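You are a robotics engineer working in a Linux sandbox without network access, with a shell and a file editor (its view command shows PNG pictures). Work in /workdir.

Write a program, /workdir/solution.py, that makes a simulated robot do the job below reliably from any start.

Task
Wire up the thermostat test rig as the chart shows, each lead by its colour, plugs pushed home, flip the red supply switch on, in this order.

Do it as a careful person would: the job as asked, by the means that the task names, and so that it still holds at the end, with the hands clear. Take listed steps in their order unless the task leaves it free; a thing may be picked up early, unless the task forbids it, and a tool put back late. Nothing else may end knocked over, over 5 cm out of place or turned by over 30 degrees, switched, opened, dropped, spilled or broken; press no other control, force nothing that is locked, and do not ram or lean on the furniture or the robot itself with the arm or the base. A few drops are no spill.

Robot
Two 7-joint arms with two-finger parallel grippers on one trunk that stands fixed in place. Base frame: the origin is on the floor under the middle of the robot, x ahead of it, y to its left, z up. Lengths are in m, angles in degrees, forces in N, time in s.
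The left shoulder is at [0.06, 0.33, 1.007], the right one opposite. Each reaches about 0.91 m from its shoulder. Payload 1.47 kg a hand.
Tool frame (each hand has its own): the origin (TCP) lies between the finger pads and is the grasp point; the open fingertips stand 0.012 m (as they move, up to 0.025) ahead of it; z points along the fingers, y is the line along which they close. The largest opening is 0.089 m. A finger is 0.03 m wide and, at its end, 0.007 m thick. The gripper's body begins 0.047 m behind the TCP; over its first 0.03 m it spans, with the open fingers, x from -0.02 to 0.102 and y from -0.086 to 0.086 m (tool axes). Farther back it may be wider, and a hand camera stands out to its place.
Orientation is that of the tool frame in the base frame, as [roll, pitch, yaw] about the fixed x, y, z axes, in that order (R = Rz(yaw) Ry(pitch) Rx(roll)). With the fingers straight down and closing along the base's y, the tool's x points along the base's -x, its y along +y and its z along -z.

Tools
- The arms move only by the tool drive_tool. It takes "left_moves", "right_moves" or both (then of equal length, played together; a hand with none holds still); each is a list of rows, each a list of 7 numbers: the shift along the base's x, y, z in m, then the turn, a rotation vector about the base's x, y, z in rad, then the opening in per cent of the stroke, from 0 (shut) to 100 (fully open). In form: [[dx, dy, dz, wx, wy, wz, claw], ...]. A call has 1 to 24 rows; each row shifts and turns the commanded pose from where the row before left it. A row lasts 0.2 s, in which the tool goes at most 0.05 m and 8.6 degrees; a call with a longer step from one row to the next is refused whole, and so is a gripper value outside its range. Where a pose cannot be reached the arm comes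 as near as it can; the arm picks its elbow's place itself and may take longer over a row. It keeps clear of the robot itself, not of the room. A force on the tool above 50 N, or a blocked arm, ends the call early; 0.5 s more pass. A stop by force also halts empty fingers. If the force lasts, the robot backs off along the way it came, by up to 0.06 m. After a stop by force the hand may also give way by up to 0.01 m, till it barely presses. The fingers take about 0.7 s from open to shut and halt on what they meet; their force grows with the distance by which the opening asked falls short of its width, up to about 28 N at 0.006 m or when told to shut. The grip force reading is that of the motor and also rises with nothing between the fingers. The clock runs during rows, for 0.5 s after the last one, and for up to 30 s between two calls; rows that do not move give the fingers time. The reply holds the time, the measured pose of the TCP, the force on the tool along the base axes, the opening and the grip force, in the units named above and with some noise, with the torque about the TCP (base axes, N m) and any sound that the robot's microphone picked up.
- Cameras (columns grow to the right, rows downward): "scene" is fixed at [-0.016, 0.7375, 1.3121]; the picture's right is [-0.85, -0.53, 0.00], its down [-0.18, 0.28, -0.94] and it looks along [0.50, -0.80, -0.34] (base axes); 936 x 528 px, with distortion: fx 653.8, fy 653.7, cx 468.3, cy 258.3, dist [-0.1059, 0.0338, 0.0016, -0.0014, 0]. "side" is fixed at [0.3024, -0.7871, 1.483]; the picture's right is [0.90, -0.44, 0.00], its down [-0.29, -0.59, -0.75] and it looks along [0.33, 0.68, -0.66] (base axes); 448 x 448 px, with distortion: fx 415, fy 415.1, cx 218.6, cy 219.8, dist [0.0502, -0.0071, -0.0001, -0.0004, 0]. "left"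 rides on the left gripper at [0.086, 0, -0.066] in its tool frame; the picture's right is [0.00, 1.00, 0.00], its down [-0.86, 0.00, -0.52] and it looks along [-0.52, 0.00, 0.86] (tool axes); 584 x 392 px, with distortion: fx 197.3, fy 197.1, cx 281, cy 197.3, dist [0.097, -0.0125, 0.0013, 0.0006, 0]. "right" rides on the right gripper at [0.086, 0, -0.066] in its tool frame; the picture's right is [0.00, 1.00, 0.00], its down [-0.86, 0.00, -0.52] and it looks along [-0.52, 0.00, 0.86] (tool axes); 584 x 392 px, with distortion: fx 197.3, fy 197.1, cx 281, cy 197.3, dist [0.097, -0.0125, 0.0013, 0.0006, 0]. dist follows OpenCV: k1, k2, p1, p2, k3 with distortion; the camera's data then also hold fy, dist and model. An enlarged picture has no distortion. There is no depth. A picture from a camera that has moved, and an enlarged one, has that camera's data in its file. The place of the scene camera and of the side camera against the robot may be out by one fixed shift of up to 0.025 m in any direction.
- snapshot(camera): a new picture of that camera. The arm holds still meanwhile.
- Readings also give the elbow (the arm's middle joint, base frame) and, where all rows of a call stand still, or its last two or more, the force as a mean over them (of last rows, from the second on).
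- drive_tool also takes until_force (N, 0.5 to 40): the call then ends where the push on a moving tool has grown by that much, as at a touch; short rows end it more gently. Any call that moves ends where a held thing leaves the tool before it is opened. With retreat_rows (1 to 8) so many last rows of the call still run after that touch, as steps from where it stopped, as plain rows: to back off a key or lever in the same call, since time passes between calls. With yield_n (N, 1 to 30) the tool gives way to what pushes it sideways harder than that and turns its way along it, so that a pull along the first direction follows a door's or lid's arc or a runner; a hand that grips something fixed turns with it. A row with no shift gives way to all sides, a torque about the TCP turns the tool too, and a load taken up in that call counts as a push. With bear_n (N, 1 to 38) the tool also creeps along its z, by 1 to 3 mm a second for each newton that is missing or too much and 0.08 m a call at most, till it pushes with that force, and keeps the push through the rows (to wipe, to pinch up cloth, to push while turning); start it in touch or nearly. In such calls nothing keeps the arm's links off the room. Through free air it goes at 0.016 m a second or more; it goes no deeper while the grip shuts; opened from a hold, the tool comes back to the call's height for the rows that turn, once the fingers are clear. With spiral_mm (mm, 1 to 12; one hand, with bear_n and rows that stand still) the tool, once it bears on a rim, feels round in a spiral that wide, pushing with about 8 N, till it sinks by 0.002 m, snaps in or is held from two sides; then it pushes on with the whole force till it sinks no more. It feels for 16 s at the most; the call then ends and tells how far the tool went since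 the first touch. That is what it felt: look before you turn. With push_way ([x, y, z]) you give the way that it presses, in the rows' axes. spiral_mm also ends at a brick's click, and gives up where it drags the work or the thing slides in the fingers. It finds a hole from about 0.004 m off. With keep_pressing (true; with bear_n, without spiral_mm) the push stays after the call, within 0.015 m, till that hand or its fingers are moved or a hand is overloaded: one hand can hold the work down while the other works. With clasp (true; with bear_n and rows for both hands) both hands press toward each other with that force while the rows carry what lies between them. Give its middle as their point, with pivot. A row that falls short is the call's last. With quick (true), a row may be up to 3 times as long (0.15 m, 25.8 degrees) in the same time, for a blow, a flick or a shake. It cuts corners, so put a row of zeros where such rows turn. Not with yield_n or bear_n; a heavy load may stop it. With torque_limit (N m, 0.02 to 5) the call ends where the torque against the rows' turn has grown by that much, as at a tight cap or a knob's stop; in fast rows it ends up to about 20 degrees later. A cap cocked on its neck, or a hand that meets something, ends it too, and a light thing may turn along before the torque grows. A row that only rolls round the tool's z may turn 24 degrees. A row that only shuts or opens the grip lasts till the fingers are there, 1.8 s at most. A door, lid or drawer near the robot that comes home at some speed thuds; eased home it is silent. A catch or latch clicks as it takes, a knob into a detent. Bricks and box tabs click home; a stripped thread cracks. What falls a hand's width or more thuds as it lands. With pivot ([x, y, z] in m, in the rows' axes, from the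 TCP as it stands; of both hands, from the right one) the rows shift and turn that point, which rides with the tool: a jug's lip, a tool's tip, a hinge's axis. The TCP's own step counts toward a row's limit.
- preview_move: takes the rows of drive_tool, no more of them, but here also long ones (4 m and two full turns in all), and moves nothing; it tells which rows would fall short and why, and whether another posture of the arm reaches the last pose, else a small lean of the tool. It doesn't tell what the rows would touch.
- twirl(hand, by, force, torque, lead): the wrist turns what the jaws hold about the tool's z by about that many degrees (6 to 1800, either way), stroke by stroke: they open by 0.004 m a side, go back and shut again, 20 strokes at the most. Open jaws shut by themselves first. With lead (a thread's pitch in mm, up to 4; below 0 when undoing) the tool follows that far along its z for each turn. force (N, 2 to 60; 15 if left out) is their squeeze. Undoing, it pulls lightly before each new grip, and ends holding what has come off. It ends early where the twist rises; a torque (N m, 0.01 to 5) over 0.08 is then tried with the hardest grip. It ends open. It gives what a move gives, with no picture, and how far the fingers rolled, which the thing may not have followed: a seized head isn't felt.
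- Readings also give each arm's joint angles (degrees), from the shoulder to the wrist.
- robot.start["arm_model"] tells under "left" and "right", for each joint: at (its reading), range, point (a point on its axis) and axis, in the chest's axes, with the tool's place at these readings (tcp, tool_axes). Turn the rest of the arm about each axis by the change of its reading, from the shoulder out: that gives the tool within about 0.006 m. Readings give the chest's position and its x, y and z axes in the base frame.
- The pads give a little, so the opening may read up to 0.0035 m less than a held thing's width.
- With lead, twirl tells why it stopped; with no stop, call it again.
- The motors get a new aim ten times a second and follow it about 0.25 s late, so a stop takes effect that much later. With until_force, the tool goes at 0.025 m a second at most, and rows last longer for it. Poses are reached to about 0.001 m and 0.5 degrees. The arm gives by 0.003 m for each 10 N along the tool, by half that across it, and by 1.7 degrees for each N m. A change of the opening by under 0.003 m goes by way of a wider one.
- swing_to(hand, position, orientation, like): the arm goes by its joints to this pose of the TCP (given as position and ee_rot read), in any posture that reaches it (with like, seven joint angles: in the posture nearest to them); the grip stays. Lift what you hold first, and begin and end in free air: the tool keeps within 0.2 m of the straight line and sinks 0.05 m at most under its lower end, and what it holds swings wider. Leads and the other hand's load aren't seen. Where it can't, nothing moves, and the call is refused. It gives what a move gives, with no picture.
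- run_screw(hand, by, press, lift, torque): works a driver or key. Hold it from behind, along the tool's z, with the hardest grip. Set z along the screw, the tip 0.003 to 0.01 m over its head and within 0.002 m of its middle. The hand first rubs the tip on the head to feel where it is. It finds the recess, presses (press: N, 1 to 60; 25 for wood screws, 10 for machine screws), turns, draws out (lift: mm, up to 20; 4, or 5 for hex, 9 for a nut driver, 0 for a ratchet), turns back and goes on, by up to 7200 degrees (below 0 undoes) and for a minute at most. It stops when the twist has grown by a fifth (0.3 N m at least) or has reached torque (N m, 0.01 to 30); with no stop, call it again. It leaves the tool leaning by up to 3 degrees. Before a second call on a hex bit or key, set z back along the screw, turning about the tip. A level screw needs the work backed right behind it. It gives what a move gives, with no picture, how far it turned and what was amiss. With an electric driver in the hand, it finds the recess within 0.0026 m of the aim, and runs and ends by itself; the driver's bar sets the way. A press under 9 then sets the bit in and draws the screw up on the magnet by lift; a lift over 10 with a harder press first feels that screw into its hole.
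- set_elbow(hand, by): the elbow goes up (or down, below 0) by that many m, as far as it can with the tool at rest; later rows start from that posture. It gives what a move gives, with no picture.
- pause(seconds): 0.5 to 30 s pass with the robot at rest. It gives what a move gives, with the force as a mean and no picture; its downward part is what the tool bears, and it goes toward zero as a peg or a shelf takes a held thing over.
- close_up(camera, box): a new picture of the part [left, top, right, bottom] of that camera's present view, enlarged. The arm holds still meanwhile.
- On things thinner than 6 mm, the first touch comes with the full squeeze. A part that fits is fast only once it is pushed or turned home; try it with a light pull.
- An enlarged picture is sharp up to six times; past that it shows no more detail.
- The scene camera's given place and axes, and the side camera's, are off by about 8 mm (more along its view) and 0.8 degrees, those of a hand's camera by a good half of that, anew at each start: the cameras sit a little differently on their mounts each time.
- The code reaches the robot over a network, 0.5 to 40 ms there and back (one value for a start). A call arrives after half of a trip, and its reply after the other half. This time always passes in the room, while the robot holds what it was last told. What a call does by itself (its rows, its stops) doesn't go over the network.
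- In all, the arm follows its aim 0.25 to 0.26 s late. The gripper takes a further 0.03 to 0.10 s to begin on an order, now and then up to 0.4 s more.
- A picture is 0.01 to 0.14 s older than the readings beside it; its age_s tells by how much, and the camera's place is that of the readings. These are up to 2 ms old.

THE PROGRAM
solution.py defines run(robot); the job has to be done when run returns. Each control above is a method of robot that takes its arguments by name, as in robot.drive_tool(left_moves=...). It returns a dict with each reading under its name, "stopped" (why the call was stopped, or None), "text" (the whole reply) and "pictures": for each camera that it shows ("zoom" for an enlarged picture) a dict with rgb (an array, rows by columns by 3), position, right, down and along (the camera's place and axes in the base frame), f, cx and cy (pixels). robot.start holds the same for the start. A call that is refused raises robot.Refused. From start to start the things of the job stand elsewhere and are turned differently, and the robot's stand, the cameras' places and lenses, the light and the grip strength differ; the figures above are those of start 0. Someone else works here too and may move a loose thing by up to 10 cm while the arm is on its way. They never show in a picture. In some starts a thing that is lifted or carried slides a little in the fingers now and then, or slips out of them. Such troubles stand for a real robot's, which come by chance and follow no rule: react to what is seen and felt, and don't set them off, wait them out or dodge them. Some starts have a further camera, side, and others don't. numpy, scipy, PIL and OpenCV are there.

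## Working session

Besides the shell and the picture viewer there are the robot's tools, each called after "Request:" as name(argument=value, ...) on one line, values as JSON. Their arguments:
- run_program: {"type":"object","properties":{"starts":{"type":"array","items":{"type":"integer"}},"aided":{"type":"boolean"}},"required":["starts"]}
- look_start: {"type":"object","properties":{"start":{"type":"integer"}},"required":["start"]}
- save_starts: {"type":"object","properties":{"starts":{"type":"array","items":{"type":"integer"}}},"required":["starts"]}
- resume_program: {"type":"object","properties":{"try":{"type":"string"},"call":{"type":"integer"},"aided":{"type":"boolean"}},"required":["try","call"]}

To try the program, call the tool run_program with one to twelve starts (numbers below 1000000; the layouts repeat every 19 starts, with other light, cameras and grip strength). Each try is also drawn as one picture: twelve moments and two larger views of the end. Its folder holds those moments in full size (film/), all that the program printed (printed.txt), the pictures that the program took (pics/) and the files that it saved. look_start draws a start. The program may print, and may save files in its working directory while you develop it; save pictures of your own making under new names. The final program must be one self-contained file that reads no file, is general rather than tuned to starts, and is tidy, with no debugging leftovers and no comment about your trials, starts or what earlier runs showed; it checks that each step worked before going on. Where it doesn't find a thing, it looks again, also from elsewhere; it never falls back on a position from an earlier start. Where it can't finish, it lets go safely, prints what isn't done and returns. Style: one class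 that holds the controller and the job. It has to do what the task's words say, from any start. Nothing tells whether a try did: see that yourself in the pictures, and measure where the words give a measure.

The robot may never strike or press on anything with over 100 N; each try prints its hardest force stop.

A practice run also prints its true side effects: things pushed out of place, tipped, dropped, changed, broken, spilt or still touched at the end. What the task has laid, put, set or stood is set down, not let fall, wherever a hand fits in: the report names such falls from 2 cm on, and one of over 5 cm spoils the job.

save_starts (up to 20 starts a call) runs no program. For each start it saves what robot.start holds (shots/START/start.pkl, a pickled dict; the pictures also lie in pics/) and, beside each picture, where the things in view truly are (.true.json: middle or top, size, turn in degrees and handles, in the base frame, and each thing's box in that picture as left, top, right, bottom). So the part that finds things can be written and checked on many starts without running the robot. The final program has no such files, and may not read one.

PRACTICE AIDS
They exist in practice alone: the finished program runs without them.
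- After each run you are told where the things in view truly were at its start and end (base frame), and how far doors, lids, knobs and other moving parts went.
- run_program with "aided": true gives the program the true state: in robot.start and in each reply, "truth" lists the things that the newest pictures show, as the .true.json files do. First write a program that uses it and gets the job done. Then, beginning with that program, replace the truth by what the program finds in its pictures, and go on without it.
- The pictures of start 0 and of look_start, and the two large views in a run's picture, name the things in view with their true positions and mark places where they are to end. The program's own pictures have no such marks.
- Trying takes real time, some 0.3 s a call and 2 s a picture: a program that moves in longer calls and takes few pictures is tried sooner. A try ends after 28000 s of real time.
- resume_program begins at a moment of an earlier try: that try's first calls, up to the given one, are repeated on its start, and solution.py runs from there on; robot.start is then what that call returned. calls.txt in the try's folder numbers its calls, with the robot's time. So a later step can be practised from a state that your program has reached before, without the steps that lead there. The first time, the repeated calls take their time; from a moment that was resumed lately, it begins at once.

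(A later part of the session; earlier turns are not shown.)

```bash
cd /workdir; sed -n 520,900p core.py
```

```text
    def chart_colours(self, view):
        """The colours of the chart's rows from the top down, or None if the view does not show them clearly."""
        heights, ys = np.arange(0.24, -0.03, -0.001), np.arange(0.22, -0.24, -0.002)
        slope = turn(0.0, 60.0)
        rgb = np.nan_to_num(sample(view, view.rgb, [0.188, 0, 0] + grid(heights, ys, [0]) @ slope.T))
        bars = {ink: cv2.blur(likeness(rgb, ink), (55, 5)) for ink in INKS}
        column = np.argmax(sum(bar.max(axis=0) for bar in bars.values()))
        tops = {ink: bar[:, column].argmax() for ink, bar in bars.items()}
        rows = {ink: (top - min(tops.values())) * 0.001 / CHART_PITCH for ink, top in tops.items()}
        taken = {round(row): ink for ink, row in rows.items() if abs(row - round(row)) < 0.3
                 and bars[ink][tops[ink], column] > 0.25}
        if len(taken) < len(INKS) or max(taken) >= len(CHART_ROWS):
            return None
        colours = [taken.get(row, "white") for row in range(len(CHART_ROWS))]
        if colours[-1] == "white":  # white is first or last: the dark panel beside the rows tells which
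            below = max(tops.values()) + round(CHART_PITCH / 0.001)
            panel = rgb[below - 8:below + 9, max(column - 65, 0):max(column - 45, 1)]
            if not panel.size or np.median(panel) > 0.55 * np.percentile(rgb, 85):
                colours = colours[-1:] + colours[:-1]
        return colours

    def read_chart(self):
        for hand, eye, pitch in (("right", (-0.10, -0.03, 0.24), 38), ("right", (-0.14, -0.12, 0.20), 42),
                                 ("left", (-0.12, 0.06, 0.28), 34), ("left", (-0.16, 0.10, 0.20), 42)):
            self.make_room(hand)
            self.travel(hand, self.eye_pose(eye, 0.0, pitch))
            colours = self.chart_colours(self.look(hand, [0.245, -0.02, 0.10], 300))
            if colours:
                self.colour = {socket: colour for row, colour in zip(CHART_ROWS, colours) for socket in row}
                for row, colour in zip(CHART_ROWS, colours):
                    self.note(f"chart: {colour} joins {' and '.join(row)}")
                return
        raise RuntimeError("the chart could not be read")

    def partner(self, socket):
        """The socket for the other end of the same lead."""
        return next(other for row in CHART_ROWS if socket in row for other in row if other != socket)

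    def side(self, socket):
        """1 for the left socket of a lead, -1 for the right one."""
        return 1 if SOCKET_Y[socket] > SOCKET_Y[self.partner(socket)] else -1

    # ---------------------------------------------------------------- fitting a plug's model

    def outline(self, plug, eye):
        """Points on a plug's silhouette and the ways outward from them, in the plug's own frame."""
        eye = plug.axes.T @ (eye - plug.centre)
        inner, points, ways = BODY - ROUNDING, [], []
        tail = np.outer(np.linspace(-0.034, -0.015, 12), [1, 0, 0]) - eye
        for along, first, second in product(range(3), (-1, 1), (-1, 1)):
            i, j = (along + 1) % 3, (along + 2) % 3
            if (first * eye[i] > inner[i]) == (second * eye[j] > inner[j]):
                continue
            edge = np.zeros((14, 3))
            edge[:, along] = np.linspace(-1, 1, len(edge)) * (inner[along] + 0.0004)
            edge[:, i], edge[:, j] = first * inner[i], second * inner[j]
            way = unit(np.cross(edge[0] - eye, np.eye(3)[along]))
            way *= np.sign(way[i] * first + way[j] * second)
            edge += ROUNDING * way
            free = length(np.cross(unit(edge - eye)[:, None], tail)).min(axis=1) > 0.0038
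            points += list(edge[free])
            ways += [way] * int(free.sum())
        return np.array(points), np.array(ways)

    def fit_plug(self, guess, views, spread, ranges=(0.003, 0.002, 0.0012, 0.001)):
        """Moves a plug's model till its outline lies on its edges in the views.

        spread tells how far the guess may be out along and about its own axes. The result's support is
        the share of the outline that is borne out, in the view where that is least; its end_support is
        that share on the plug's two ends.
        """
        plug = Record(**vars(guess))
        spread = np.r_[spread[:3], np.radians(spread[3:])]
        white = guess.colour == "white"
        images = [likeness(view.rgb, guess.colour) for view in views]
        if white:
            top = guess.centre + grid(np.linspace(-0.014, 0.014, 9), [-0.003, 0, 0.003], [0.004]) @ guess.axes.T
            images = [image * 2 / np.nanmax(sample(view, image, top), initial=40) for view, image in zip(views, images)]
        for reach in ranges:
            offsets = np.arange(-reach, reach + 1e-6, 0.0001)
            slopes, misses, seen, origin = [], [], [], []
            for number, (view, image) in enumerate(zip(views, images)):
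                points, ways = self.outline(plug, view.eye)
                lines = plug.centre + (points[:, None] + ways[:, None] * offsets[:, None]) @ plug.axes.T
                blur = max(0.00025, 0.6 * length(plug.centre - view.eye) / view.focal[0]) / 0.0001
                fall = -gaussian_filter1d(np.nan_to_num(sample(view, image, lines)), blur, order=1, mode="nearest")
                if white:
                    fall = np.maximum(fall, -0.6 * fall)
                best = np.argmax(fall * (1 - 0.4 * (offsets / reach) ** 2), axis=1)
                slopes.append(np.hstack([ways, np.cross(points, ways)]))
                misses.append(offsets[best])
                seen.append(fall[np.arange(len(best)), best] * blur > (0.025 if white else 0.04))
                origin.append(np.full(len(best), number))
            slopes, misses, seen, origin = map(np.concatenate, (slopes, misses, seen, origin))
            strayed = np.r_[plug.axes.T @ (plug.centre - guess.centre),
                            Rotation.from_matrix(guess.axes.T @ plug.axes).as_rotvec()]
            weights = seen / 0.001 ** 2
            for _ in range(8):
                normal = slopes.T @ (slopes * weights[:, None]) + np.diag(spread ** -2.0)
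                change = np.linalg.solve(normal, slopes.T @ (weights * misses) - strayed / spread ** 2)
                left = misses - slopes @ change
                weights = seen / 0.0005 ** 2 / (1 + (left / (reach / 4)) ** 2)
            plug.centre = plug.centre + plug.axes @ change[:3]
            plug.axes = plug.axes @ Rotation.from_rotvec(change[3:]).as_matrix()
        borne = seen & (np.abs(left) < 0.0006)
        ends = np.abs(slopes[:, 0]) > 0.3
        plug.support = min(borne[origin == number].mean() for number in range(len(views)))
        plug.end_support = borne[ends].sum() / max(ends.sum(), 1)
        plug.heading = bearing(plug.axes[:, 0])
        plug.rise = np.degrees(np.arcsin(plug.axes[2, 0]))
        return plug

    def search_plug(self, guess, views, spread, along, across=0):
        """The best of the fits that begin up to so many steps of 4 mm along the plug's axis and across it."""
        shifts = 0.004 * np.array(list(product(range(-along, along + 1), range(-across, across + 1))))
        fits = [self.fit_plug(Record(colour=guess.colour, centre=guess.centre + guess.axes[:, :2] @ shift,
                                     axes=guess.axes), views, spread) for shift in shifts]
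        return max(fits, key=lambda plug: plug.support + plug.end_support - 15 * length(plug.centre - guess.centre))

    def is_reversed(self, plug, view):
        """Whether the view shows more of a plug's colour where its pin should be than where its boot should."""
        spots = plug.centre + grid([-0.02, 0.0, 0.02], [-0.0015, 0.0, 0.0015], [0.002]) @ plug.axes.T
        boot, body, pin = sample(view, likeness(view.rgb, plug.colour), spots).mean(axis=1)
        return pin - boot > 0.15 * body

    # ---------------------------------------------------------------- surveying the table

    def map_leads(self, views):
        """For each colour, a map of where a left and a right view from one place show it over the table."""
        left, right = (sample(view, view.rgb, grid(MAP_X, MAP_Y, [LYING_Z])) for view in views)
        rgb = np.where((MAP_Y > views[0].eye[1])[:, None], left, right)
        rgb = np.where(np.isfinite(rgb), rgb, np.fmax(left, right))
        rgb = np.where(np.isfinite(rgb), rgb, np.nanmedian(rgb))
        maps, sheen = {}, np.interp(np.median(rgb[70:300, 100:700]), [150, 240], [0.25, 0.48])
        for ink in INKS:
            own = likeness(rgb, ink, sheen)
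            board = cv2.morphologyEx(own, cv2.MORPH_OPEN, np.ones((1, 101), np.uint8)) * (MAP_X > -0.022)[:, None]
            bench = cv2.morphologyEx(own, cv2.MORPH_OPEN, np.ones((71, 1), np.uint8)) * (MAP_Y < -0.34)
            ground = np.max([background(255 * own) / 255, board, bench], axis=0)
            maps[ink] = np.clip((own - 1.3 * ground) / np.maximum(1 - ground, 0.3), 0, 1)
        neutral, table = likeness(rgb, "white"), background(rgb.mean(axis=-1))
        inked = cv2.dilate(np.max(list(maps.values()), axis=0), np.ones((7, 7), np.uint8)) > 0.4
        grey = np.where(inked, np.maximum(neutral, table), neutral)
        ridge = cv2.morphologyEx(grey, cv2.MORPH_TOPHAT, cv2.getStructuringElement(cv2.MORPH_ELLIPSE, (21, 21)))
        rise = np.clip(255 - table, 0, 0.25 * table)
        brighter = (neutral - np.maximum(table, 0.85 * np.median(table)) - 0.25 * rise + 4) / (0.5 * rise + 3)
        maps["white"] = np.clip(np.minimum(brighter, ridge / (0.5 * rise + 12) - 0.2), 0, 1).astype(np.float32)
        return maps

    def spot_plugs(self, maps, colour):
        """Places and headings on the maps that look like a plug of that colour, the likeliest first."""
        own = maps[colour]
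        hopeful = np.maximum(own, 0.55 * np.max([maps[other] for other in COLOURS if other != colour], axis=0))
        crowd = cv2.blur(own, (9, 9))
        cells = np.argwhere(cv2.dilate(crowd, np.ones((9, 9), np.uint8))[::2, ::2] > 0.6) * 2
        if not len(cells):
            return []
        cells = cells[np.argsort(-crowd[tuple(cells.T)])[:4000]]

        def mean(image, axes, us, vs):
            spots = (cells[:, None] + (grid(us, vs, [0]).reshape(-1, 3) @ axes.T)[:, :2])[..., ::-1].astype(np.float32)
            return cv2.remap(image, spots, None, cv2.INTER_LINEAR).mean(axis=1)

        headings, scores = np.arange(-180, 180, 7.5), []
        for axes in map(turn, headings):
            scores.append(mean(hopeful, axes, np.linspace(-13, 13, 9), [-4.5, -2, 2, 4.5])
                          - 0.7 * mean(own, axes, np.linspace(-15, 15, 7), [-12, -10, 10, 12])
                          - 0.5 * mean(own, axes, [20, 23, 27, 32], [-4, 0, 4])
                          - 0.3 * mean(own, axes, [-21, -24], [-7, 7])
                          + 0.4 * mean(hopeful, axes, [-19, -22, -25, -29], [-1, 1]))
        scores, found = np.array(scores), []
        while len(found) < 4 and scores.max() > 0.75:
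            way, cell = np.unravel_index(scores.argmax(), scores.shape)
            found.append(Record(colour=colour, centre=np.array([MAP_X[cells[cell, 0]], MAP_Y[cells[cell, 1]], LYING_Z]),
                                axes=turn(headings[way]), score=scores.max(), beyond=0.0))
            scores[:, length(cells - cells[cell]) < 22] = 0
        return found

    def trace_cable(self, maps, colour, start, goals):
        """Follows a lead over the maps for its whole length, keeping the likeliest courses at each step.

        The start and each of the goals at which it may end have a centre, a heading out of the lead and the
        length of lead beyond them. Returns points 2 mm apart, and the goal that was reached or None.
        """
        step, bends = 0.006, np.radians([0, -6, 6, -14, 14, -25, 25, -40, 40, -60, 60])
        hidden = np.max([maps[other] for other in COLOURS if other != colour], axis=0)
        evidence = cv2.GaussianBlur(np.maximum(maps[colour], 0.55 * hidden), (0, 0), 0.8)
        angles = np.radians(start.heading + 180) + np.linspace(-0.5, 0.5, 5).repeat(5)
        paths = (start.centre[:2] + np.tile(np.linspace(-0.004, 0.004, 5), 5)[:, None]
                 * turn(start.heading)[:2, 1])[:, None]
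        costs, endings = np.zeros(len(paths)), []
        for run in start.beyond + np.arange(step, LEAD + 0.04, step):
            parents = np.arange(len(paths)).repeat(len(bends))
            angles = (angles[:, None] + bends).ravel()
            strides = step * np.column_stack([np.cos(angles), np.sin(angles)])
            tips = paths[parents, -1] + strides
            misfit = 1 - (map_values(evidence, tips) + map_values(evidence, tips - strides / 2)) / 2
            misfit = np.where(outside(tips, TABLE) > 0, np.minimum(misfit, 0.5), misfit)
            costs = (costs[:, None] + 1.2 * bends ** 2).ravel() + misfit
            order = np.argsort(costs)
            cells = np.column_stack([tips / 0.003, angles % (2 * np.pi) / 0.25]).round() @ [1e6, 1e2, 1]
            kept = order[np.sort(np.unique(cells[order], return_index=True)[1])[:500]]
            paths, angles = np.concatenate([paths[parents[kept]], tips[kept, None]], axis=1), angles[kept]
            costs = costs[kept] + 0.7 * (length(paths[:, :-4] - paths[:, -1:]) < 0.004).any(axis=1)
            if abs(run - LEAD) <= step / 2:
                endings.append((costs.min() + 9, paths[costs.argmin()], None))
            for goal in goals:
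                total = (costs + ((run + goal.beyond - LEAD) / 0.035) ** 2
                         + (length(paths[:, -1] - goal.centre[:2]) / 0.005) ** 2
                         + (wrap(np.degrees(angles) - goal.heading) / 35) ** 2)
                endings.append((total.min(), paths[total.argmin()], goal))
        _, path, goal = min(endings, key=lambda ending: ending[0])
        marks = np.arange(0, len(path) - 1, 0.002 / step)
        line = np.column_stack([np.interp(marks, np.arange(len(path)), values) for values in path.T])
        line = gaussian_filter1d(line, 2.0, axis=0, mode="nearest")
        return np.column_stack([line, np.full(len(line), LYING_Z)]), goal

    def find_lead(self, colour, views, maps):
        """A lead as the maps show it: the line of its cable, the loose plugs at its ends and points all over its top.

        The line begins at a socket if the lead is plugged in. track is that line as it lies on the map,
        and shown tells how well the lead's own colour is seen along it.
        """
        eye, own = views[0].eye, maps[colour]
        sockets = [socket for socket in ORDER if socket in self.filled and self.colour[socket] == colour]
        boots = [Record(centre=at_height(eye, np.array([-0.045, SOCKET_Y[socket], 0.0]), LYING_Z), heading=0.0,
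                        beyond=0.03) for socket in sockets]
        fits = [self.fit_plug(guess, [views[int(guess.centre[1] < eye[1])]], [0.004, 0.004, 0.0007, 3, 2, 10])
                for guess in (self.spot_plugs(maps, colour) if len(sockets) < 2 else [])]
        plugs = [plug for plug in fits if plug.support > 0.3 and not outside(plug.centre, TABLE) > 0.02
                 and all(length(plug.centre - boot.centre) > 0.025 for boot in boots)]
        plugs.sort(key=lambda plug: -plug.score - plug.support)
        lead = Record(colour=colour, sockets=sockets, plugs=[None, None], line=None, points=map_points(own > 0.5))
        if not boots + plugs:
            lead.points = at_height(eye, lead.points, TABLE_Z + CABLE)
            return lead
        start, *goals = boots + plugs
        line, goal = self.trace_cable(maps, colour, start, goals)
        goal = goal or next((plug for plug in plugs if plug is not start and plug.support > 0.7), None)
        lead.plugs = [None if sockets else start, goal if len(sockets) < 2 else None]
        along = np.arange(len(line)) * 0.002
        from_socket = np.min([np.full(len(line), DROOP), *[along, along[::-1]][:len(sockets)]], axis=0)
        lift = (-TABLE_Z - CABLE / 2) * (1 + np.cos(np.pi * from_socket / DROOP)) / 2
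        apart, nearest = cKDTree(line).query(lead.points)
        on_line = apart < 0.018
        heights = TABLE_Z + CABLE + lift[nearest] * on_line
        lead.points = at_height(eye, lead.points, heights)[on_line | (colour != "white")]
        for plug in filter(None, lead.plugs):
            lead.points[self.over(plug, lead.points, 0.001), 2] = LYING_Z + BODY[2]
        lead.line = at_height(eye, line, TABLE_Z + CABLE / 2 + lift)
        lead.track, lead.shown = line, map_values(own, line)
        return lead

    def passes_under(self, lead, other):
        """For each point of a lead's line, whether the other lead crosses on top of it there."""
        apart, nearest = cKDTree(other.track).query(lead.track)
        return (apart < 0.0035) & (lead.shown < np.minimum(0.85, other.shown[nearest]))

    def over(self, plug, points, margin):
        """Which of the points lie on a plug's footprint."""
        return (np.abs((points - plug.centre) @ turn(plug.heading))[:, :2] < BODY[:2] + margin).all(axis=1)

    def shows_plug(self, views, socket):
        """Whether a survey's views show the colour of its lead where the plug in a socket would be."""
        view, colour = views[int(SOCKET_Y[socket] < views[0].eye[1])], self.colour[socket]
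        image = likeness(view.rgb, colour, 0.4)
        top = grid(np.linspace(-0.026, -0.008, 8), SOCKET_Y[socket] + np.array([-0.002, 0, 0.002]), [0.004])
        return np.median(np.nan_to_num(sample(view, image, top))) > (0.8 * np.median(image) if colour == "white" else 0.4)

    def survey(self, hand, attempt):
        """Looks down on the table, from another place at each attempt. Returns the leads by colour."""
        eye, pitch = VANTAGES[attempt % len(VANTAGES)]
        self.make_room(hand)
        self.travel(hand, self.eye_pose(eye, 5.0 * HANDS[hand], pitch))
        views = [self.balance(self.look(hand, [-0.185, -0.02 + 0.19 * side, LYING_Z], 325)) for side in (1, -1)]
        for socket in sorted(self.filled):
            if not self.shows_plug(views, socket):
                self.inspect(socket)
        maps = self.map_leads(views)
        return {colour: self.find_lead(colour, views, maps) for colour in COLOURS}

    def free_end(self, leads, socket):
        """The end of a lead that is meant for a socket.

        It has the plug (None if it is not seen), the cable's line from there on and the points of all else.
        snare tells how far along that line it is last held down by a plugged lead on the far side of the
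        socket; uppermost are the sockets of loose ends that lie across it there.
        """
        lead, side = leads[self.colour[socket]], self.side(socket)
        others = [other for other in leads.values() if other is not lead]
        end = Record(socket=socket, plug=None, line=lead.line, snare=0.0, uppermost=[], tied=bool(lead.sockets),
                     clutter=np.vstack([other.points for other in others]))
        if lead.line is None:
            return end
        way = -1 if lead.sockets or side * (lead.line[-1, 1] - lead.line[0, 1]) > 0 else 1
        end.line, end.shown, end.plug = lead.line[::way], lead.shown[::way], lead.plugs[::way][0]
        beyond = side * (end.line[:, 1] - SOCKET_Y[socket]) > 0.04
        for other in others:
            if other.sockets:
                held = np.flatnonzero(beyond & self.passes_under(lead, other)[::way])
                end.snare = max(end.snare, 0.002 * held.max(initial=0))
                if other.plugs[1] and (length(end.line[held] - other.plugs[1].centre) < 0.12).any():
                    end.uppermost.append(self.partner(other.sockets[0]))
        if end.plug:
            local = (lead.points - end.plug.centre) @ turn(end.plug.heading)
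            own_loop = (np.abs(local[:, 1]) > 0.0115) & (local[:, 0] > -0.028)
            around = np.vstack([end.clutter, lead.points[own_loop]])
            around = around[length(around - end.plug.centre) < 0.09]
            on_top = self.over(end.plug, around, -0.001)
            around[on_top, 2] = np.maximum(around[on_top, 2], LYING_Z + BODY[2] + CABLE)
            end.plug.around = around
        return end

    # ---------------------------------------------------------------- planning a grip

    def grasp_pose(self, plug, grip):
        """The tool pose at which the open fingers stand on either side of a plug."""
        pitch = np.radians(grip.pitch)
        frame = turn(plug.heading, 0.0, grip.lean)
        pose = np.array([*plug.centre, plug.heading, grip.pitch, grip.lean])
        pose[:3] += frame[:, 0] * (BODY[0] - grip.nose - TIP * np.sin(pitch) - FINGER * np.cos(pitch))
        tips = grid([-FINGER, FINGER], [-grip.gap / 2 - 0.007, grip.gap / 2 + 0.007], [TIP]).reshape(-1, 3)
        lowest = (pose[:3] + tips @ tool_axes(pose).T)[:, 2].min()
        floor = max(TABLE_Z + grip.lift, plug.centre[2] - 0.009)
        return raised(pose, (floor - lowest) / frame[2, 2])

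    def judge_grip(self, plug, grip):
        """Fills in a grip's pose, the share of the plug's side that it holds and what is in its way."""
        grip.pose = self.grasp_pose(plug, grip)
        axes = tool_axes(grip.pose)
        side = grid(np.linspace(-0.014, 0.014, 15), [0], np.linspace(-0.0055, 0.0055, 12)).reshape(-1, 3)
        side = (plug.centre + side @ turn(plug.heading, 0.0, grip.lean).T - grip.pose[:3]) @ axes
        grip.hold = np.mean((np.abs(side[:, 0]) < FINGER) & (side[:, 2] < TIP))
        x, y, z = ((plug.around - grip.pose[:3]) @ axes).T
        level = (np.abs(x) < FINGER + 0.001) & (z < TIP + 0.0003)
        pinched = level & (np.abs(y) < grip.gap / 2 + 0.002)
        trodden = level & ~pinched & (np.abs(y) < grip.gap / 2 + np.where(z < TIP - 0.006, 0.0155, 0.008))
        grip.hindrance = (3 * pinched.sum() + 0.4 * trodden.sum()) / 60.0
        grip.firm = abs(grip.lean) <= 9 and grip.hold > 0.24
        grip.cost = (grip.hindrance + 6 * max(0.0, 0.6 - grip.hold) + 0.03 * abs(grip.lean)
                     + 0.02 * abs(grip.pitch - 11) + 40 * (0.023 - grip.gap))
        return grip

    def grips(self, plug):
        """The ways to take a plug by its body that keep the hand off the rig, the best first."""
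        found = []
        for pitch, gap, lift in product((5, 11, 18, 26), (0.023, 0.018), (0.001, 0.0053)):
            for lean in sorted(range(-21, 22, 3), key=abs):
                grip = Record(pitch=pitch, gap=gap, lift=lift, lean=lean, nose=0.004)
                if self.clearance(self.grasp_pose(plug, grip), gap) > 0.003:
                    found.append(self.judge_grip(plug, grip))
                    break
        return sorted((grip for grip in found if grip.hold > 0.12), key=lambda grip: grip.cost)

    def in_hand(self, plug, pose):
        """A plug's centre and axes in the frame of the tool at that pose."""
        axes = tool_axes(pose)
        return Record(colour=plug.colour, centre=axes.T @ (plug.centre - pose[:3]), axes=axes.T @ plug.axes)

    def at_pose(self, held, pose):
        axes = tool_axes(pose)
        return Record(colour=held.colour, centre=pose[:3] + axes @ held.centre, axes=axes @ held.axes)

    def holding_pose(self, held, centre, yaw):
        """The tool pose that holds a plug level with its centre at a point."""
        pitch = np.degrees(np.arctan2(held.axes[2, 0], -held.axes[0, 0]))
        return np.array([*(centre - turn(yaw, pitch) @ DOWN @ held.centre), yaw, pitch, 0.0])

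    def before(self, socket):
        """Where the centre of a plug is held with its pin a little in front of its socket."""
        return np.array([-BODY[0] - PIN[self.colour[socket]] - 0.016, SOCKET_Y[socket], 0.0])

    def way_to_grasp(self, grasp):
        """Two waypoints that lead down to a grasp: one high up, which sees it from the side, and one just above."""
        axes = turn(grasp[3])
        aside = axes[:, 1] * np.sign(axes[:2, 1] @ ([-0.17, -0.02] - grasp[:2]) + 1e-9)
        high = self.eye_pose(grasp[:3] - 0.045 * axes[:, 0] + 0.10 * aside + [0, 0, 0.16], grasp[3], grasp[4])
        high[0] = min(high[0], -0.085)
        return [high, raised(grasp, 0.032)]

    def way_to_place(self, held, start, centre):
```

```bash
cd /workdir; sed -n 900,1200p core.py
```

```text
    def way_to_place(self, held, start, centre):
        """Waypoints that carry a plug from a pose to a point, low, but over the cables that leave the rig."""
        yaw, now = 360.0 * round(start[3] / 360.0), self.at_pose(held, start).centre
        low, high = sorted([now[1], centre[1]])
        crosses = any(low - 0.025 < SOCKET_Y[socket] < high + 0.025 for socket in self.filled)
        lane = min(-0.13 if crosses else -0.075, centre[0])
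        lifted = raised(start, np.clip(CARRY_Z - now[2], 0.0, 0.018))
        clear = np.array([min(lifted[0], lane), lifted[1] + np.clip(centre[1] - now[1], -0.015, 0.015),
                          start[2] + CARRY_Z - now[2], *start[3:5], 0.0])
        hover = centre[0] - (0.012 if centre[2] > LYING_Z + 0.01 else 0.0)
        stations = [[lane, centre[1], CARRY_Z], [hover, centre[1], CARRY_Z], centre]
        return [lifted, clear] + [self.holding_pose(held, np.array(station), yaw) for station in stations]

    def resting_places(self, end):
        """Free places to lay a plug down pointing at the rig: near its socket, halfway there and where it is."""
        places = grid(np.arange(-0.17, -0.05, 0.004), np.arange(*WORK_AREA[:, 1], 0.004), [LYING_Z]).reshape(-1, 3)
        crowd = crowding(end.clutter, places, 0.027) / 60.0
        ys = np.linspace(SOCKET_Y[end.socket], end.plug.centre[1], 3)
        return [places[np.argmin(crowd + 25 * length(places - [-0.08, y, LYING_Z]))] for y in ys]

    def plan(self, plug, grips, centre, onward):
        """A hand and one of the grips with which the plug gets to a point and that much farther; or None."""
        leftward = wrap(plug.heading) > 0 if abs(wrap(plug.heading)) > 20 else centre[1] > 0.1
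        hands = ["left", "right"] if leftward else ["right", "left"]
        options = [(grip.cost + 0.7 * rank + 1.0 * (winding != 0), hand, winding, grip)
                   for rank, hand in enumerate(hands) for winding in (0, 360 * HANDS[hand]) for grip in grips]
        tried = set()
        for _, hand, winding, grip in sorted(options, key=lambda option: option[0]):
            grasp = grip.pose.copy()
            grasp[3] = wrap(plug.heading) + winding
            if (hand, winding, grip.pitch) in tried or not -60 < HANDS[hand] * grasp[3] < 340:
                continue
            tried.add((hand, winding, grip.pitch))
            carry = self.way_to_place(self.in_hand(plug, grasp), grasp, centre)
            if self.reaches(hand, [*self.way_to_grasp(grasp), grasp, *carry, shifted(carry[-1], x=onward)]):
                return hand, Record(**{**vars(grip), "pose": grasp})
        return None

    # ---------------------------------------------------------------- taking and laying down

    def approach(self, hand, high):
        """Takes the hand to a pose over the table, turning it while it is well up."""
        pose = self.pose(hand)
        between = (pose + 3 * high) / 4
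        between[2] = max(between[2], high[2] + 0.02)
        return not self.move(hand, between, high) and self.is_at(hand, high, 0.01, 5.0)

    def close_on(self, hand, grasp):
        """Lowers the open fingers to a grasp and shuts them, unless something lies under them."""
        self.move(hand, raised(grasp, 0.016))
        self.settle(hand, raised(grasp, 0.016))
        self.move(hand, grasp, step=0.002, until_force=4)
        if self.pose(hand)[2] - grasp[2] > 0.005:
            self.note("something lies under the fingers")
            return False
        self.set_gap(hand, 0.0)
        return True

    def examine(self, hand, plug, grasp):
        """Goes to just above a grasp, looking at the plug from two sides. Returns the plug as seen, or None."""
        high, above = self.way_to_grasp(grasp)
        if not self.approach(hand, high):
            self.note("the hand did not get to the plug")
            return None
        views = [self.look(hand, plug.centre, 110)]
        if self.move(hand, shifted(raised(above, 0.03), x=-0.01), above):
            self.note("the hand was stopped on its way down")
            return None
        views.append(self.look(hand, plug.centre, 150))
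        for along, across in ((1, 0), (3, 2)):
            seen = self.search_plug(plug, views, [0.004, 0.004, 0.0025, 6, 4, 8], along, across)
            if min(seen.support, seen.end_support) > 0.8:
                break
        if seen.support < 0.4 or length(seen.centre - plug.centre) > 0.017 or self.is_reversed(seen, views[0]):
            self.note(f"the {plug.colour} plug does not lie as it seemed to")
            return None
        return seen

    def take(self, hand, plug, grip):
        """Goes to a plug and grips it. Returns how it sits in the hand, or None."""
        self.gap[hand] = grip.gap
        seen = self.examine(hand, plug, grip.pose)
        if seen is None:
            return None
        grasp = self.grasp_pose(seen, grip)
        grasp[3] = grip.pose[3] + wrap(grasp[3] - grip.pose[3])
        if self.clearance(grasp, grip.gap) < 0.0005 or not self.close_on(hand, grasp):
            return None
        if not 0.0095 < self.width(hand) < 0.0148:
            self.note(f"the fingers shut on {1000 * self.width(hand):.1f} mm, which is not a plug alone")
            self.set_gap(hand, grip.gap)
            return None
        pose = self.pose(hand)
        seen.axes = turn(pose[3], seen.rise, pose[5])
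        held = self.in_hand(seen, pose)
        held.centre[1] = 0.0
        return held

    def lead_along(self, hand, *waypoints):
        """Takes a lead through the waypoints. Where it is caught, the hand gives it slack. Returns whether it got through."""
        start = self.pose(hand)
        if not self.move(hand, *waypoints, step=0.005, swing=3.0, until_force=TUG):
            return True
        if self.width(hand) > 0.001:
            self.note("the lead is caught")
            pose = self.pose(hand)
            self.move(hand, shifted(pose, *np.clip(start[:2] - pose[:2], -0.04, [0.0, 0.04])), step=0.01)
        return False

    def carry(self, hand, held, centre):
        """Carries the held plug to just over or before a point. Returns whether it got there; else the hand is empty."""
        way = self.way_to_place(held, self.pose(hand), centre)
        arrived = self.lead_along(hand, *way[:-1])
        if self.width(hand) < 0.009:
            self.note(f"the {held.colour} plug slipped out of the fingers")
            self.let_go(hand)
            return False
        if not arrived:
            self.lower(hand)
        return arrived

    def lower(self, hand, gap=0.019):
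        """Lowers what the hand holds till it, or the fingers, touch the table, and lets go."""
        pose = self.pose(hand)
        tips = pose[:3] + grid([-FINGER, FINGER], [-0.018, 0.018], [TIP]).reshape(-1, 3) @ tool_axes(pose).T
        self.move(hand, shifted(pose, z=TABLE_Z + 0.001 - tips[:, 2].min()), step=0.004, until_force=4)
        self.let_go(hand, gap)

    def let_go(self, hand, gap=0.019):
        """Opens the fingers a little and takes them up and away."""
        self.set_gap(hand, gap)
        self.move(hand, shifted(raised(self.pose(hand), 0.024), x=-0.004), step=0.008)

    def lay_down(self, hand, held, places):
        """Lays the held plug on the first of the places that the hand reaches, else where the hand is."""
        self.note(f"laying the {held.colour} plug down for a new grip")
        place = next((p for p in places if self.reaches(hand, self.way_to_place(held, self.pose(hand), p))), None)
        if place is None or self.carry(hand, held, place):
            self.lower(hand)

    # ---------------------------------------------------------------- bringing a plug into the open

    def dragged(self, chain, targets):
        """Where the first point of a chain ends up when its last point is drawn straight to each target."""
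        links = length(np.diff(chain, axis=0))
        chains = np.repeat(chain[None], len(targets), axis=0)
        for share in np.linspace(0, 1, 17)[1:]:
            chains[:, -1] = chain[-1] + share * (targets - chain[-1])
            for i in reversed(range(len(links))):
                chains[:, i] = chains[:, i + 1] + links[i] * unit(chains[:, i] - chains[:, i + 1])
        return chains[:, 0]

    def keeps_aside(self, tether, pulls):
        """Whether each pull on a tether's first point leaves all of it to one side; else it curls round a finger."""
        points, ways = tether[1:] - tether[0], unit(pulls)
        along, aside = points @ ways.T, points @ (ways[:, ::-1] * [-1, 1]).T
        passed = along < length(pulls) + 0.02
        return ~(passed & (aside * np.sign(aside[-1]) < 0.3 * along - 0.015)).any(axis=0)

    def draws(self, end):
        """Ways to bring a lead's end into the open, the best first.

        Each has the spot at which the cable is taken, its heading there, the goal to which it is drawn and
        the turn by which the fingers stay in the middle of its bend.
        """
        line, found = end.line[:, :2], []
        targets = grid(*(np.linspace(*WORK_AREA[:, i], count) for i, count in enumerate((9, 30))), [0])
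        targets = targets.reshape(-1, 3)[:, :2]
        high = end.clutter[end.clutter[:, 2] > TABLE_Z + 0.03][::8, :2]
        links, tethers = length(np.diff(end.line, axis=0)), line[-1] - targets
        for i in range(25, len(line) - 25, 5):
            spot, chord = line[i], line[i + 8] - line[i - 8]
            if (end.line[i, 2] > TABLE_Z + 0.014 or length(chord) < 0.029 or 0.002 * i < end.snare + 0.02
                    or end.shown[i - 3:i + 4].mean() < 0.5 or outside(spot, WORK_AREA) > 0.045
                    or any(length(spot - place) < 0.025 for place in self.barred)):
                continue
            pulls, slack = targets - spot, links[i:].sum() - length(tethers)
            usable = (unit(pulls) @ unit(chord) > 0.1) & (length(pulls) > 0.03) & self.keeps_aside(line[i::5], pulls)
            if end.tied:  # the cable needs room to turn back to its socket
                usable &= (slack > 0.025 + 0.02 * length(unit(tethers) - unit(chord))) & (length(tethers) > 0.09)
            if not usable.any():
                continue
            goals, pulls = targets[usable], pulls[usable]
            plugs = self.dragged(line[i % 10:i + 1:10], goals)
            share = np.clip((high - spot) @ pulls.T / length(pulls) ** 2, 0, 1)
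            in_way = (length(high[:, None] - spot - share[..., None] * pulls) < 0.02).any(axis=0)
            beyond = self.side(end.socket) * (plugs[:, 1] - SOCKET_Y[end.socket])
            cost = (crowding(end.clutter, spot, 0.017) / 25.0 + crowding(end.clutter, plugs, 0.023) / 60.0
                    + crowding(end.clutter, goals, 0.025) / 200.0 + 6.0 * in_way + 3.0 * length(pulls)
                    + 100 * outside(plugs, WORK_AREA) + 30 * np.maximum(beyond, 0) * (end.snare > 0)
                    + 80 * np.maximum(end.snare + 0.04 - length(plugs - line[0]), 0) + 6.0 * slack[usable] * end.tied)
            goal = goals[cost.argmin()]
            middle = bearing(unit(line[-1] - goal) + unit(goal - line[i - 20]))
            found.append(Record(cost=cost.min(), spot=spot, heading=bearing(chord), goal=goal,
                                turn=wrap(middle - bearing(chord))))
        return sorted(found, key=lambda draw: draw.cost)

    def onto_cable(self, hand, colour, grasp):
        """A grasp shifted sideways onto the cable that the hand sees below it."""
        spot, axes = np.array([*grasp[:2], TABLE_Z + CABLE / 2]), turn(grasp[3])
        view, across = self.look(hand, spot, 130), np.arange(-0.025, 0.0251, 0.0005)
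        strip = sample(view, likeness(view.rgb, colour), spot + grid(np.linspace(-0.006, 0.006, 7), across, [0]) @ axes.T)
        profile = np.nan_to_num(strip).mean(axis=0)
        ridge = gaussian_filter1d(profile, 3) - gaussian_filter1d(profile, 12)
        return shifted(grasp, *axes[:, 1] * across[np.argmax(ridge * (1 - (across / 0.028) ** 2))])

    def shed(self, hand, origin):
        """Takes the open fingers up and, tips first, back toward where a draw began: a bend that clings drops off."""
        pose = self.pose(hand)
        way = origin - pose[:2]
        step = way * min(0.5, 0.07 / length(way))
        ahead, aside = unit(way) @ turn(pose[3])[:2, :2]
        for tilt in (40, 25, 0):
            tipped = np.array([*(pose[:2] + step), 0.055, pose[3], tilt * ahead, tilt * aside])
            if self.clearance(tipped, self.gap[hand]) > 0.01 and self.reaches(hand, [tipped]):
                self.move(hand, shifted(pose, *step / 4, 0.045 - pose[2]), tipped, shifted(tipped, z=0.03),
                          step=0.012, swing=5.0)
                return

    def draw(self, hand, colour, way):
        """Grips a cable and draws it along a way: a pose high up, the grasp and the pose where it is laid down."""
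        high, grasp, drawn = way
        self.note(f"drawing the {colour} lead into the open with the {hand} hand")
        self.gap[hand] = 0.017
        if not self.approach(hand, high):
            return False
        grasp = self.onto_cable(hand, colour, grasp)
        if self.clearance(grasp, 0.017) < 0.001 or not self.close_on(hand, grasp):
            return False
        if not 0.001 < self.width(hand) < 0.007:
            self.let_go(hand)
            return False
        self.lead_along(hand, raised(grasp, 0.012), raised((7 * grasp + drawn) / 8, 0.04), raised(drawn, 0.04))
        self.lower(hand, 0.028)
        self.shed(hand, grasp[:2])
        return True

    def draw_out(self, end):
        """Takes a lead by its cable and draws its end into the open. Returns whether there was a way to try."""
        for draw in self.draws(end)[:10] if end.line is not None else ():
            for hand in sorted(HANDS, key=lambda hand: -HANDS[hand] * (draw.spot[1] + draw.goal[1] + 0.04)):
                yaw = HANDS[hand] * ((HANDS[hand] * (draw.heading + draw.turn / 2) + 15) % 180 - 15) - draw.turn / 2
                grasp = np.array([*draw.spot, TABLE_Z + TIP + 0.0006, yaw, 0.0, 0.0])
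                drawn = np.array([*draw.goal, grasp[2], yaw + draw.turn, 0.0, 0.0])
                high = np.array([min(grasp[0], -0.08), grasp[1], 0.08, *grasp[3:]])
                if min(self.clearance(grasp, 0.017), self.clearance(drawn, 0.028)) > 0.003 and self.reaches(
                        hand, [high, grasp, raised(drawn, 0.04), drawn]):
                    if not self.draw(hand, self.colour[end.socket], (high, grasp, drawn)):
                        self.barred.append(draw.spot)
                    return True
        return False

    def touch_pose(self, plug, hand, lean):
        """The pose at which the shut fingers, leaning away from the rig, rest on a plug with their outer edge."""
        side = HANDS[hand]
        pose = np.array([min(plug.centre[0], -0.0155), plug.centre[1], LYING_Z, 90.0 * side, 0.0, -lean * side])
        return shifted(pose, *(np.array([0.0, 0.0, BODY[2]]) - tool_axes(pose) @ [0.0, 0.007 * side, TIP]))

    def sweep(self, plug):
        """Slides a plug away from the rig under the fingertips. Returns whether there was a way to try."""
        for lean, hand in product((25, 32, 40), sorted(HANDS, key=lambda hand: -HANDS[hand] * plug.centre[1])):
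            touch = self.touch_pose(plug, hand, lean)
            way = [*self.way_to_grasp(touch), touch, shifted(touch, x=-0.025)]
            if min(self.clearance(touch, 0.0), self.clearance(way[1], 0.02)) > 0.002 and self.reaches(hand, way):
                self.note(f"sliding the {plug.colour} plug away from the rig with the {hand} hand")
                self.gap[hand] = 0.02
                seen = self.examine(hand, plug, touch)
                if seen:
                    touch = self.touch_pose(seen, hand, lean)
                    self.set_gap(hand, 0.0)
                    self.move(hand, shifted(raised(touch, 0.015), x=-0.002), shifted(touch, z=0.004), step=0.008)
                    self.settle(hand, shifted(touch, z=0.004))
                    self.move(hand, shifted(touch, z=-0.009), step=0.0007, until_force=3)
                    pose = self.pose(hand)
                    self.move(hand, pose, pose, shifted(pose, x=-0.025), step=0.002, bear_n=3, push_way=[0, 0, -1])
                    self.move(hand, raised(self.pose(hand), 0.03), step=0.01)
                return True
        return False

    # ---------------------------------------------------------------- plugging in

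    def check_hold(self, hand, held):
        """Looks at the plug in the fingers. Returns the view and how it sits, or None if it has slid too far."""
        pose = self.pose(hand)
        guess = self.at_pose(held, pose)
        view = self.look(hand, guess.centre + 0.008 * guess.axes[:, 0], 130)
        seen = self.search_plug(guess, [view], [0.002, 0.001, 0.0015, 4, 4, 0.7], 1)
        slide = length(seen.centre - guess.centre)
        tilt = np.degrees(length(seen.axes[:, 0] - guess.axes[:, 0]))
        if slide > 0.0045 or tilt > 10 or seen.support < 0.25:
            self.note(f"the {held.colour} plug has slid in the fingers")
            return view, None
        return view, self.in_hand(seen, pose) if slide > 0.0015 and seen.end_support > 0.5 else held

    def push(self, hand, distance, force):
        """Pushes the held plug toward the rig, then takes the load off. Returns whether it snapped home."""
        self.move(hand, shifted(self.pose(hand), x=distance), step=max(0.0012, distance / 23), until_force=force)
        snapped = self.heard("snap")
        load = -self.state[f"{hand}_ft_force"][0]
        if load > 4:
            self.move(hand, shifted(self.pose(hand), x=-(load - 2) / 2500))
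```

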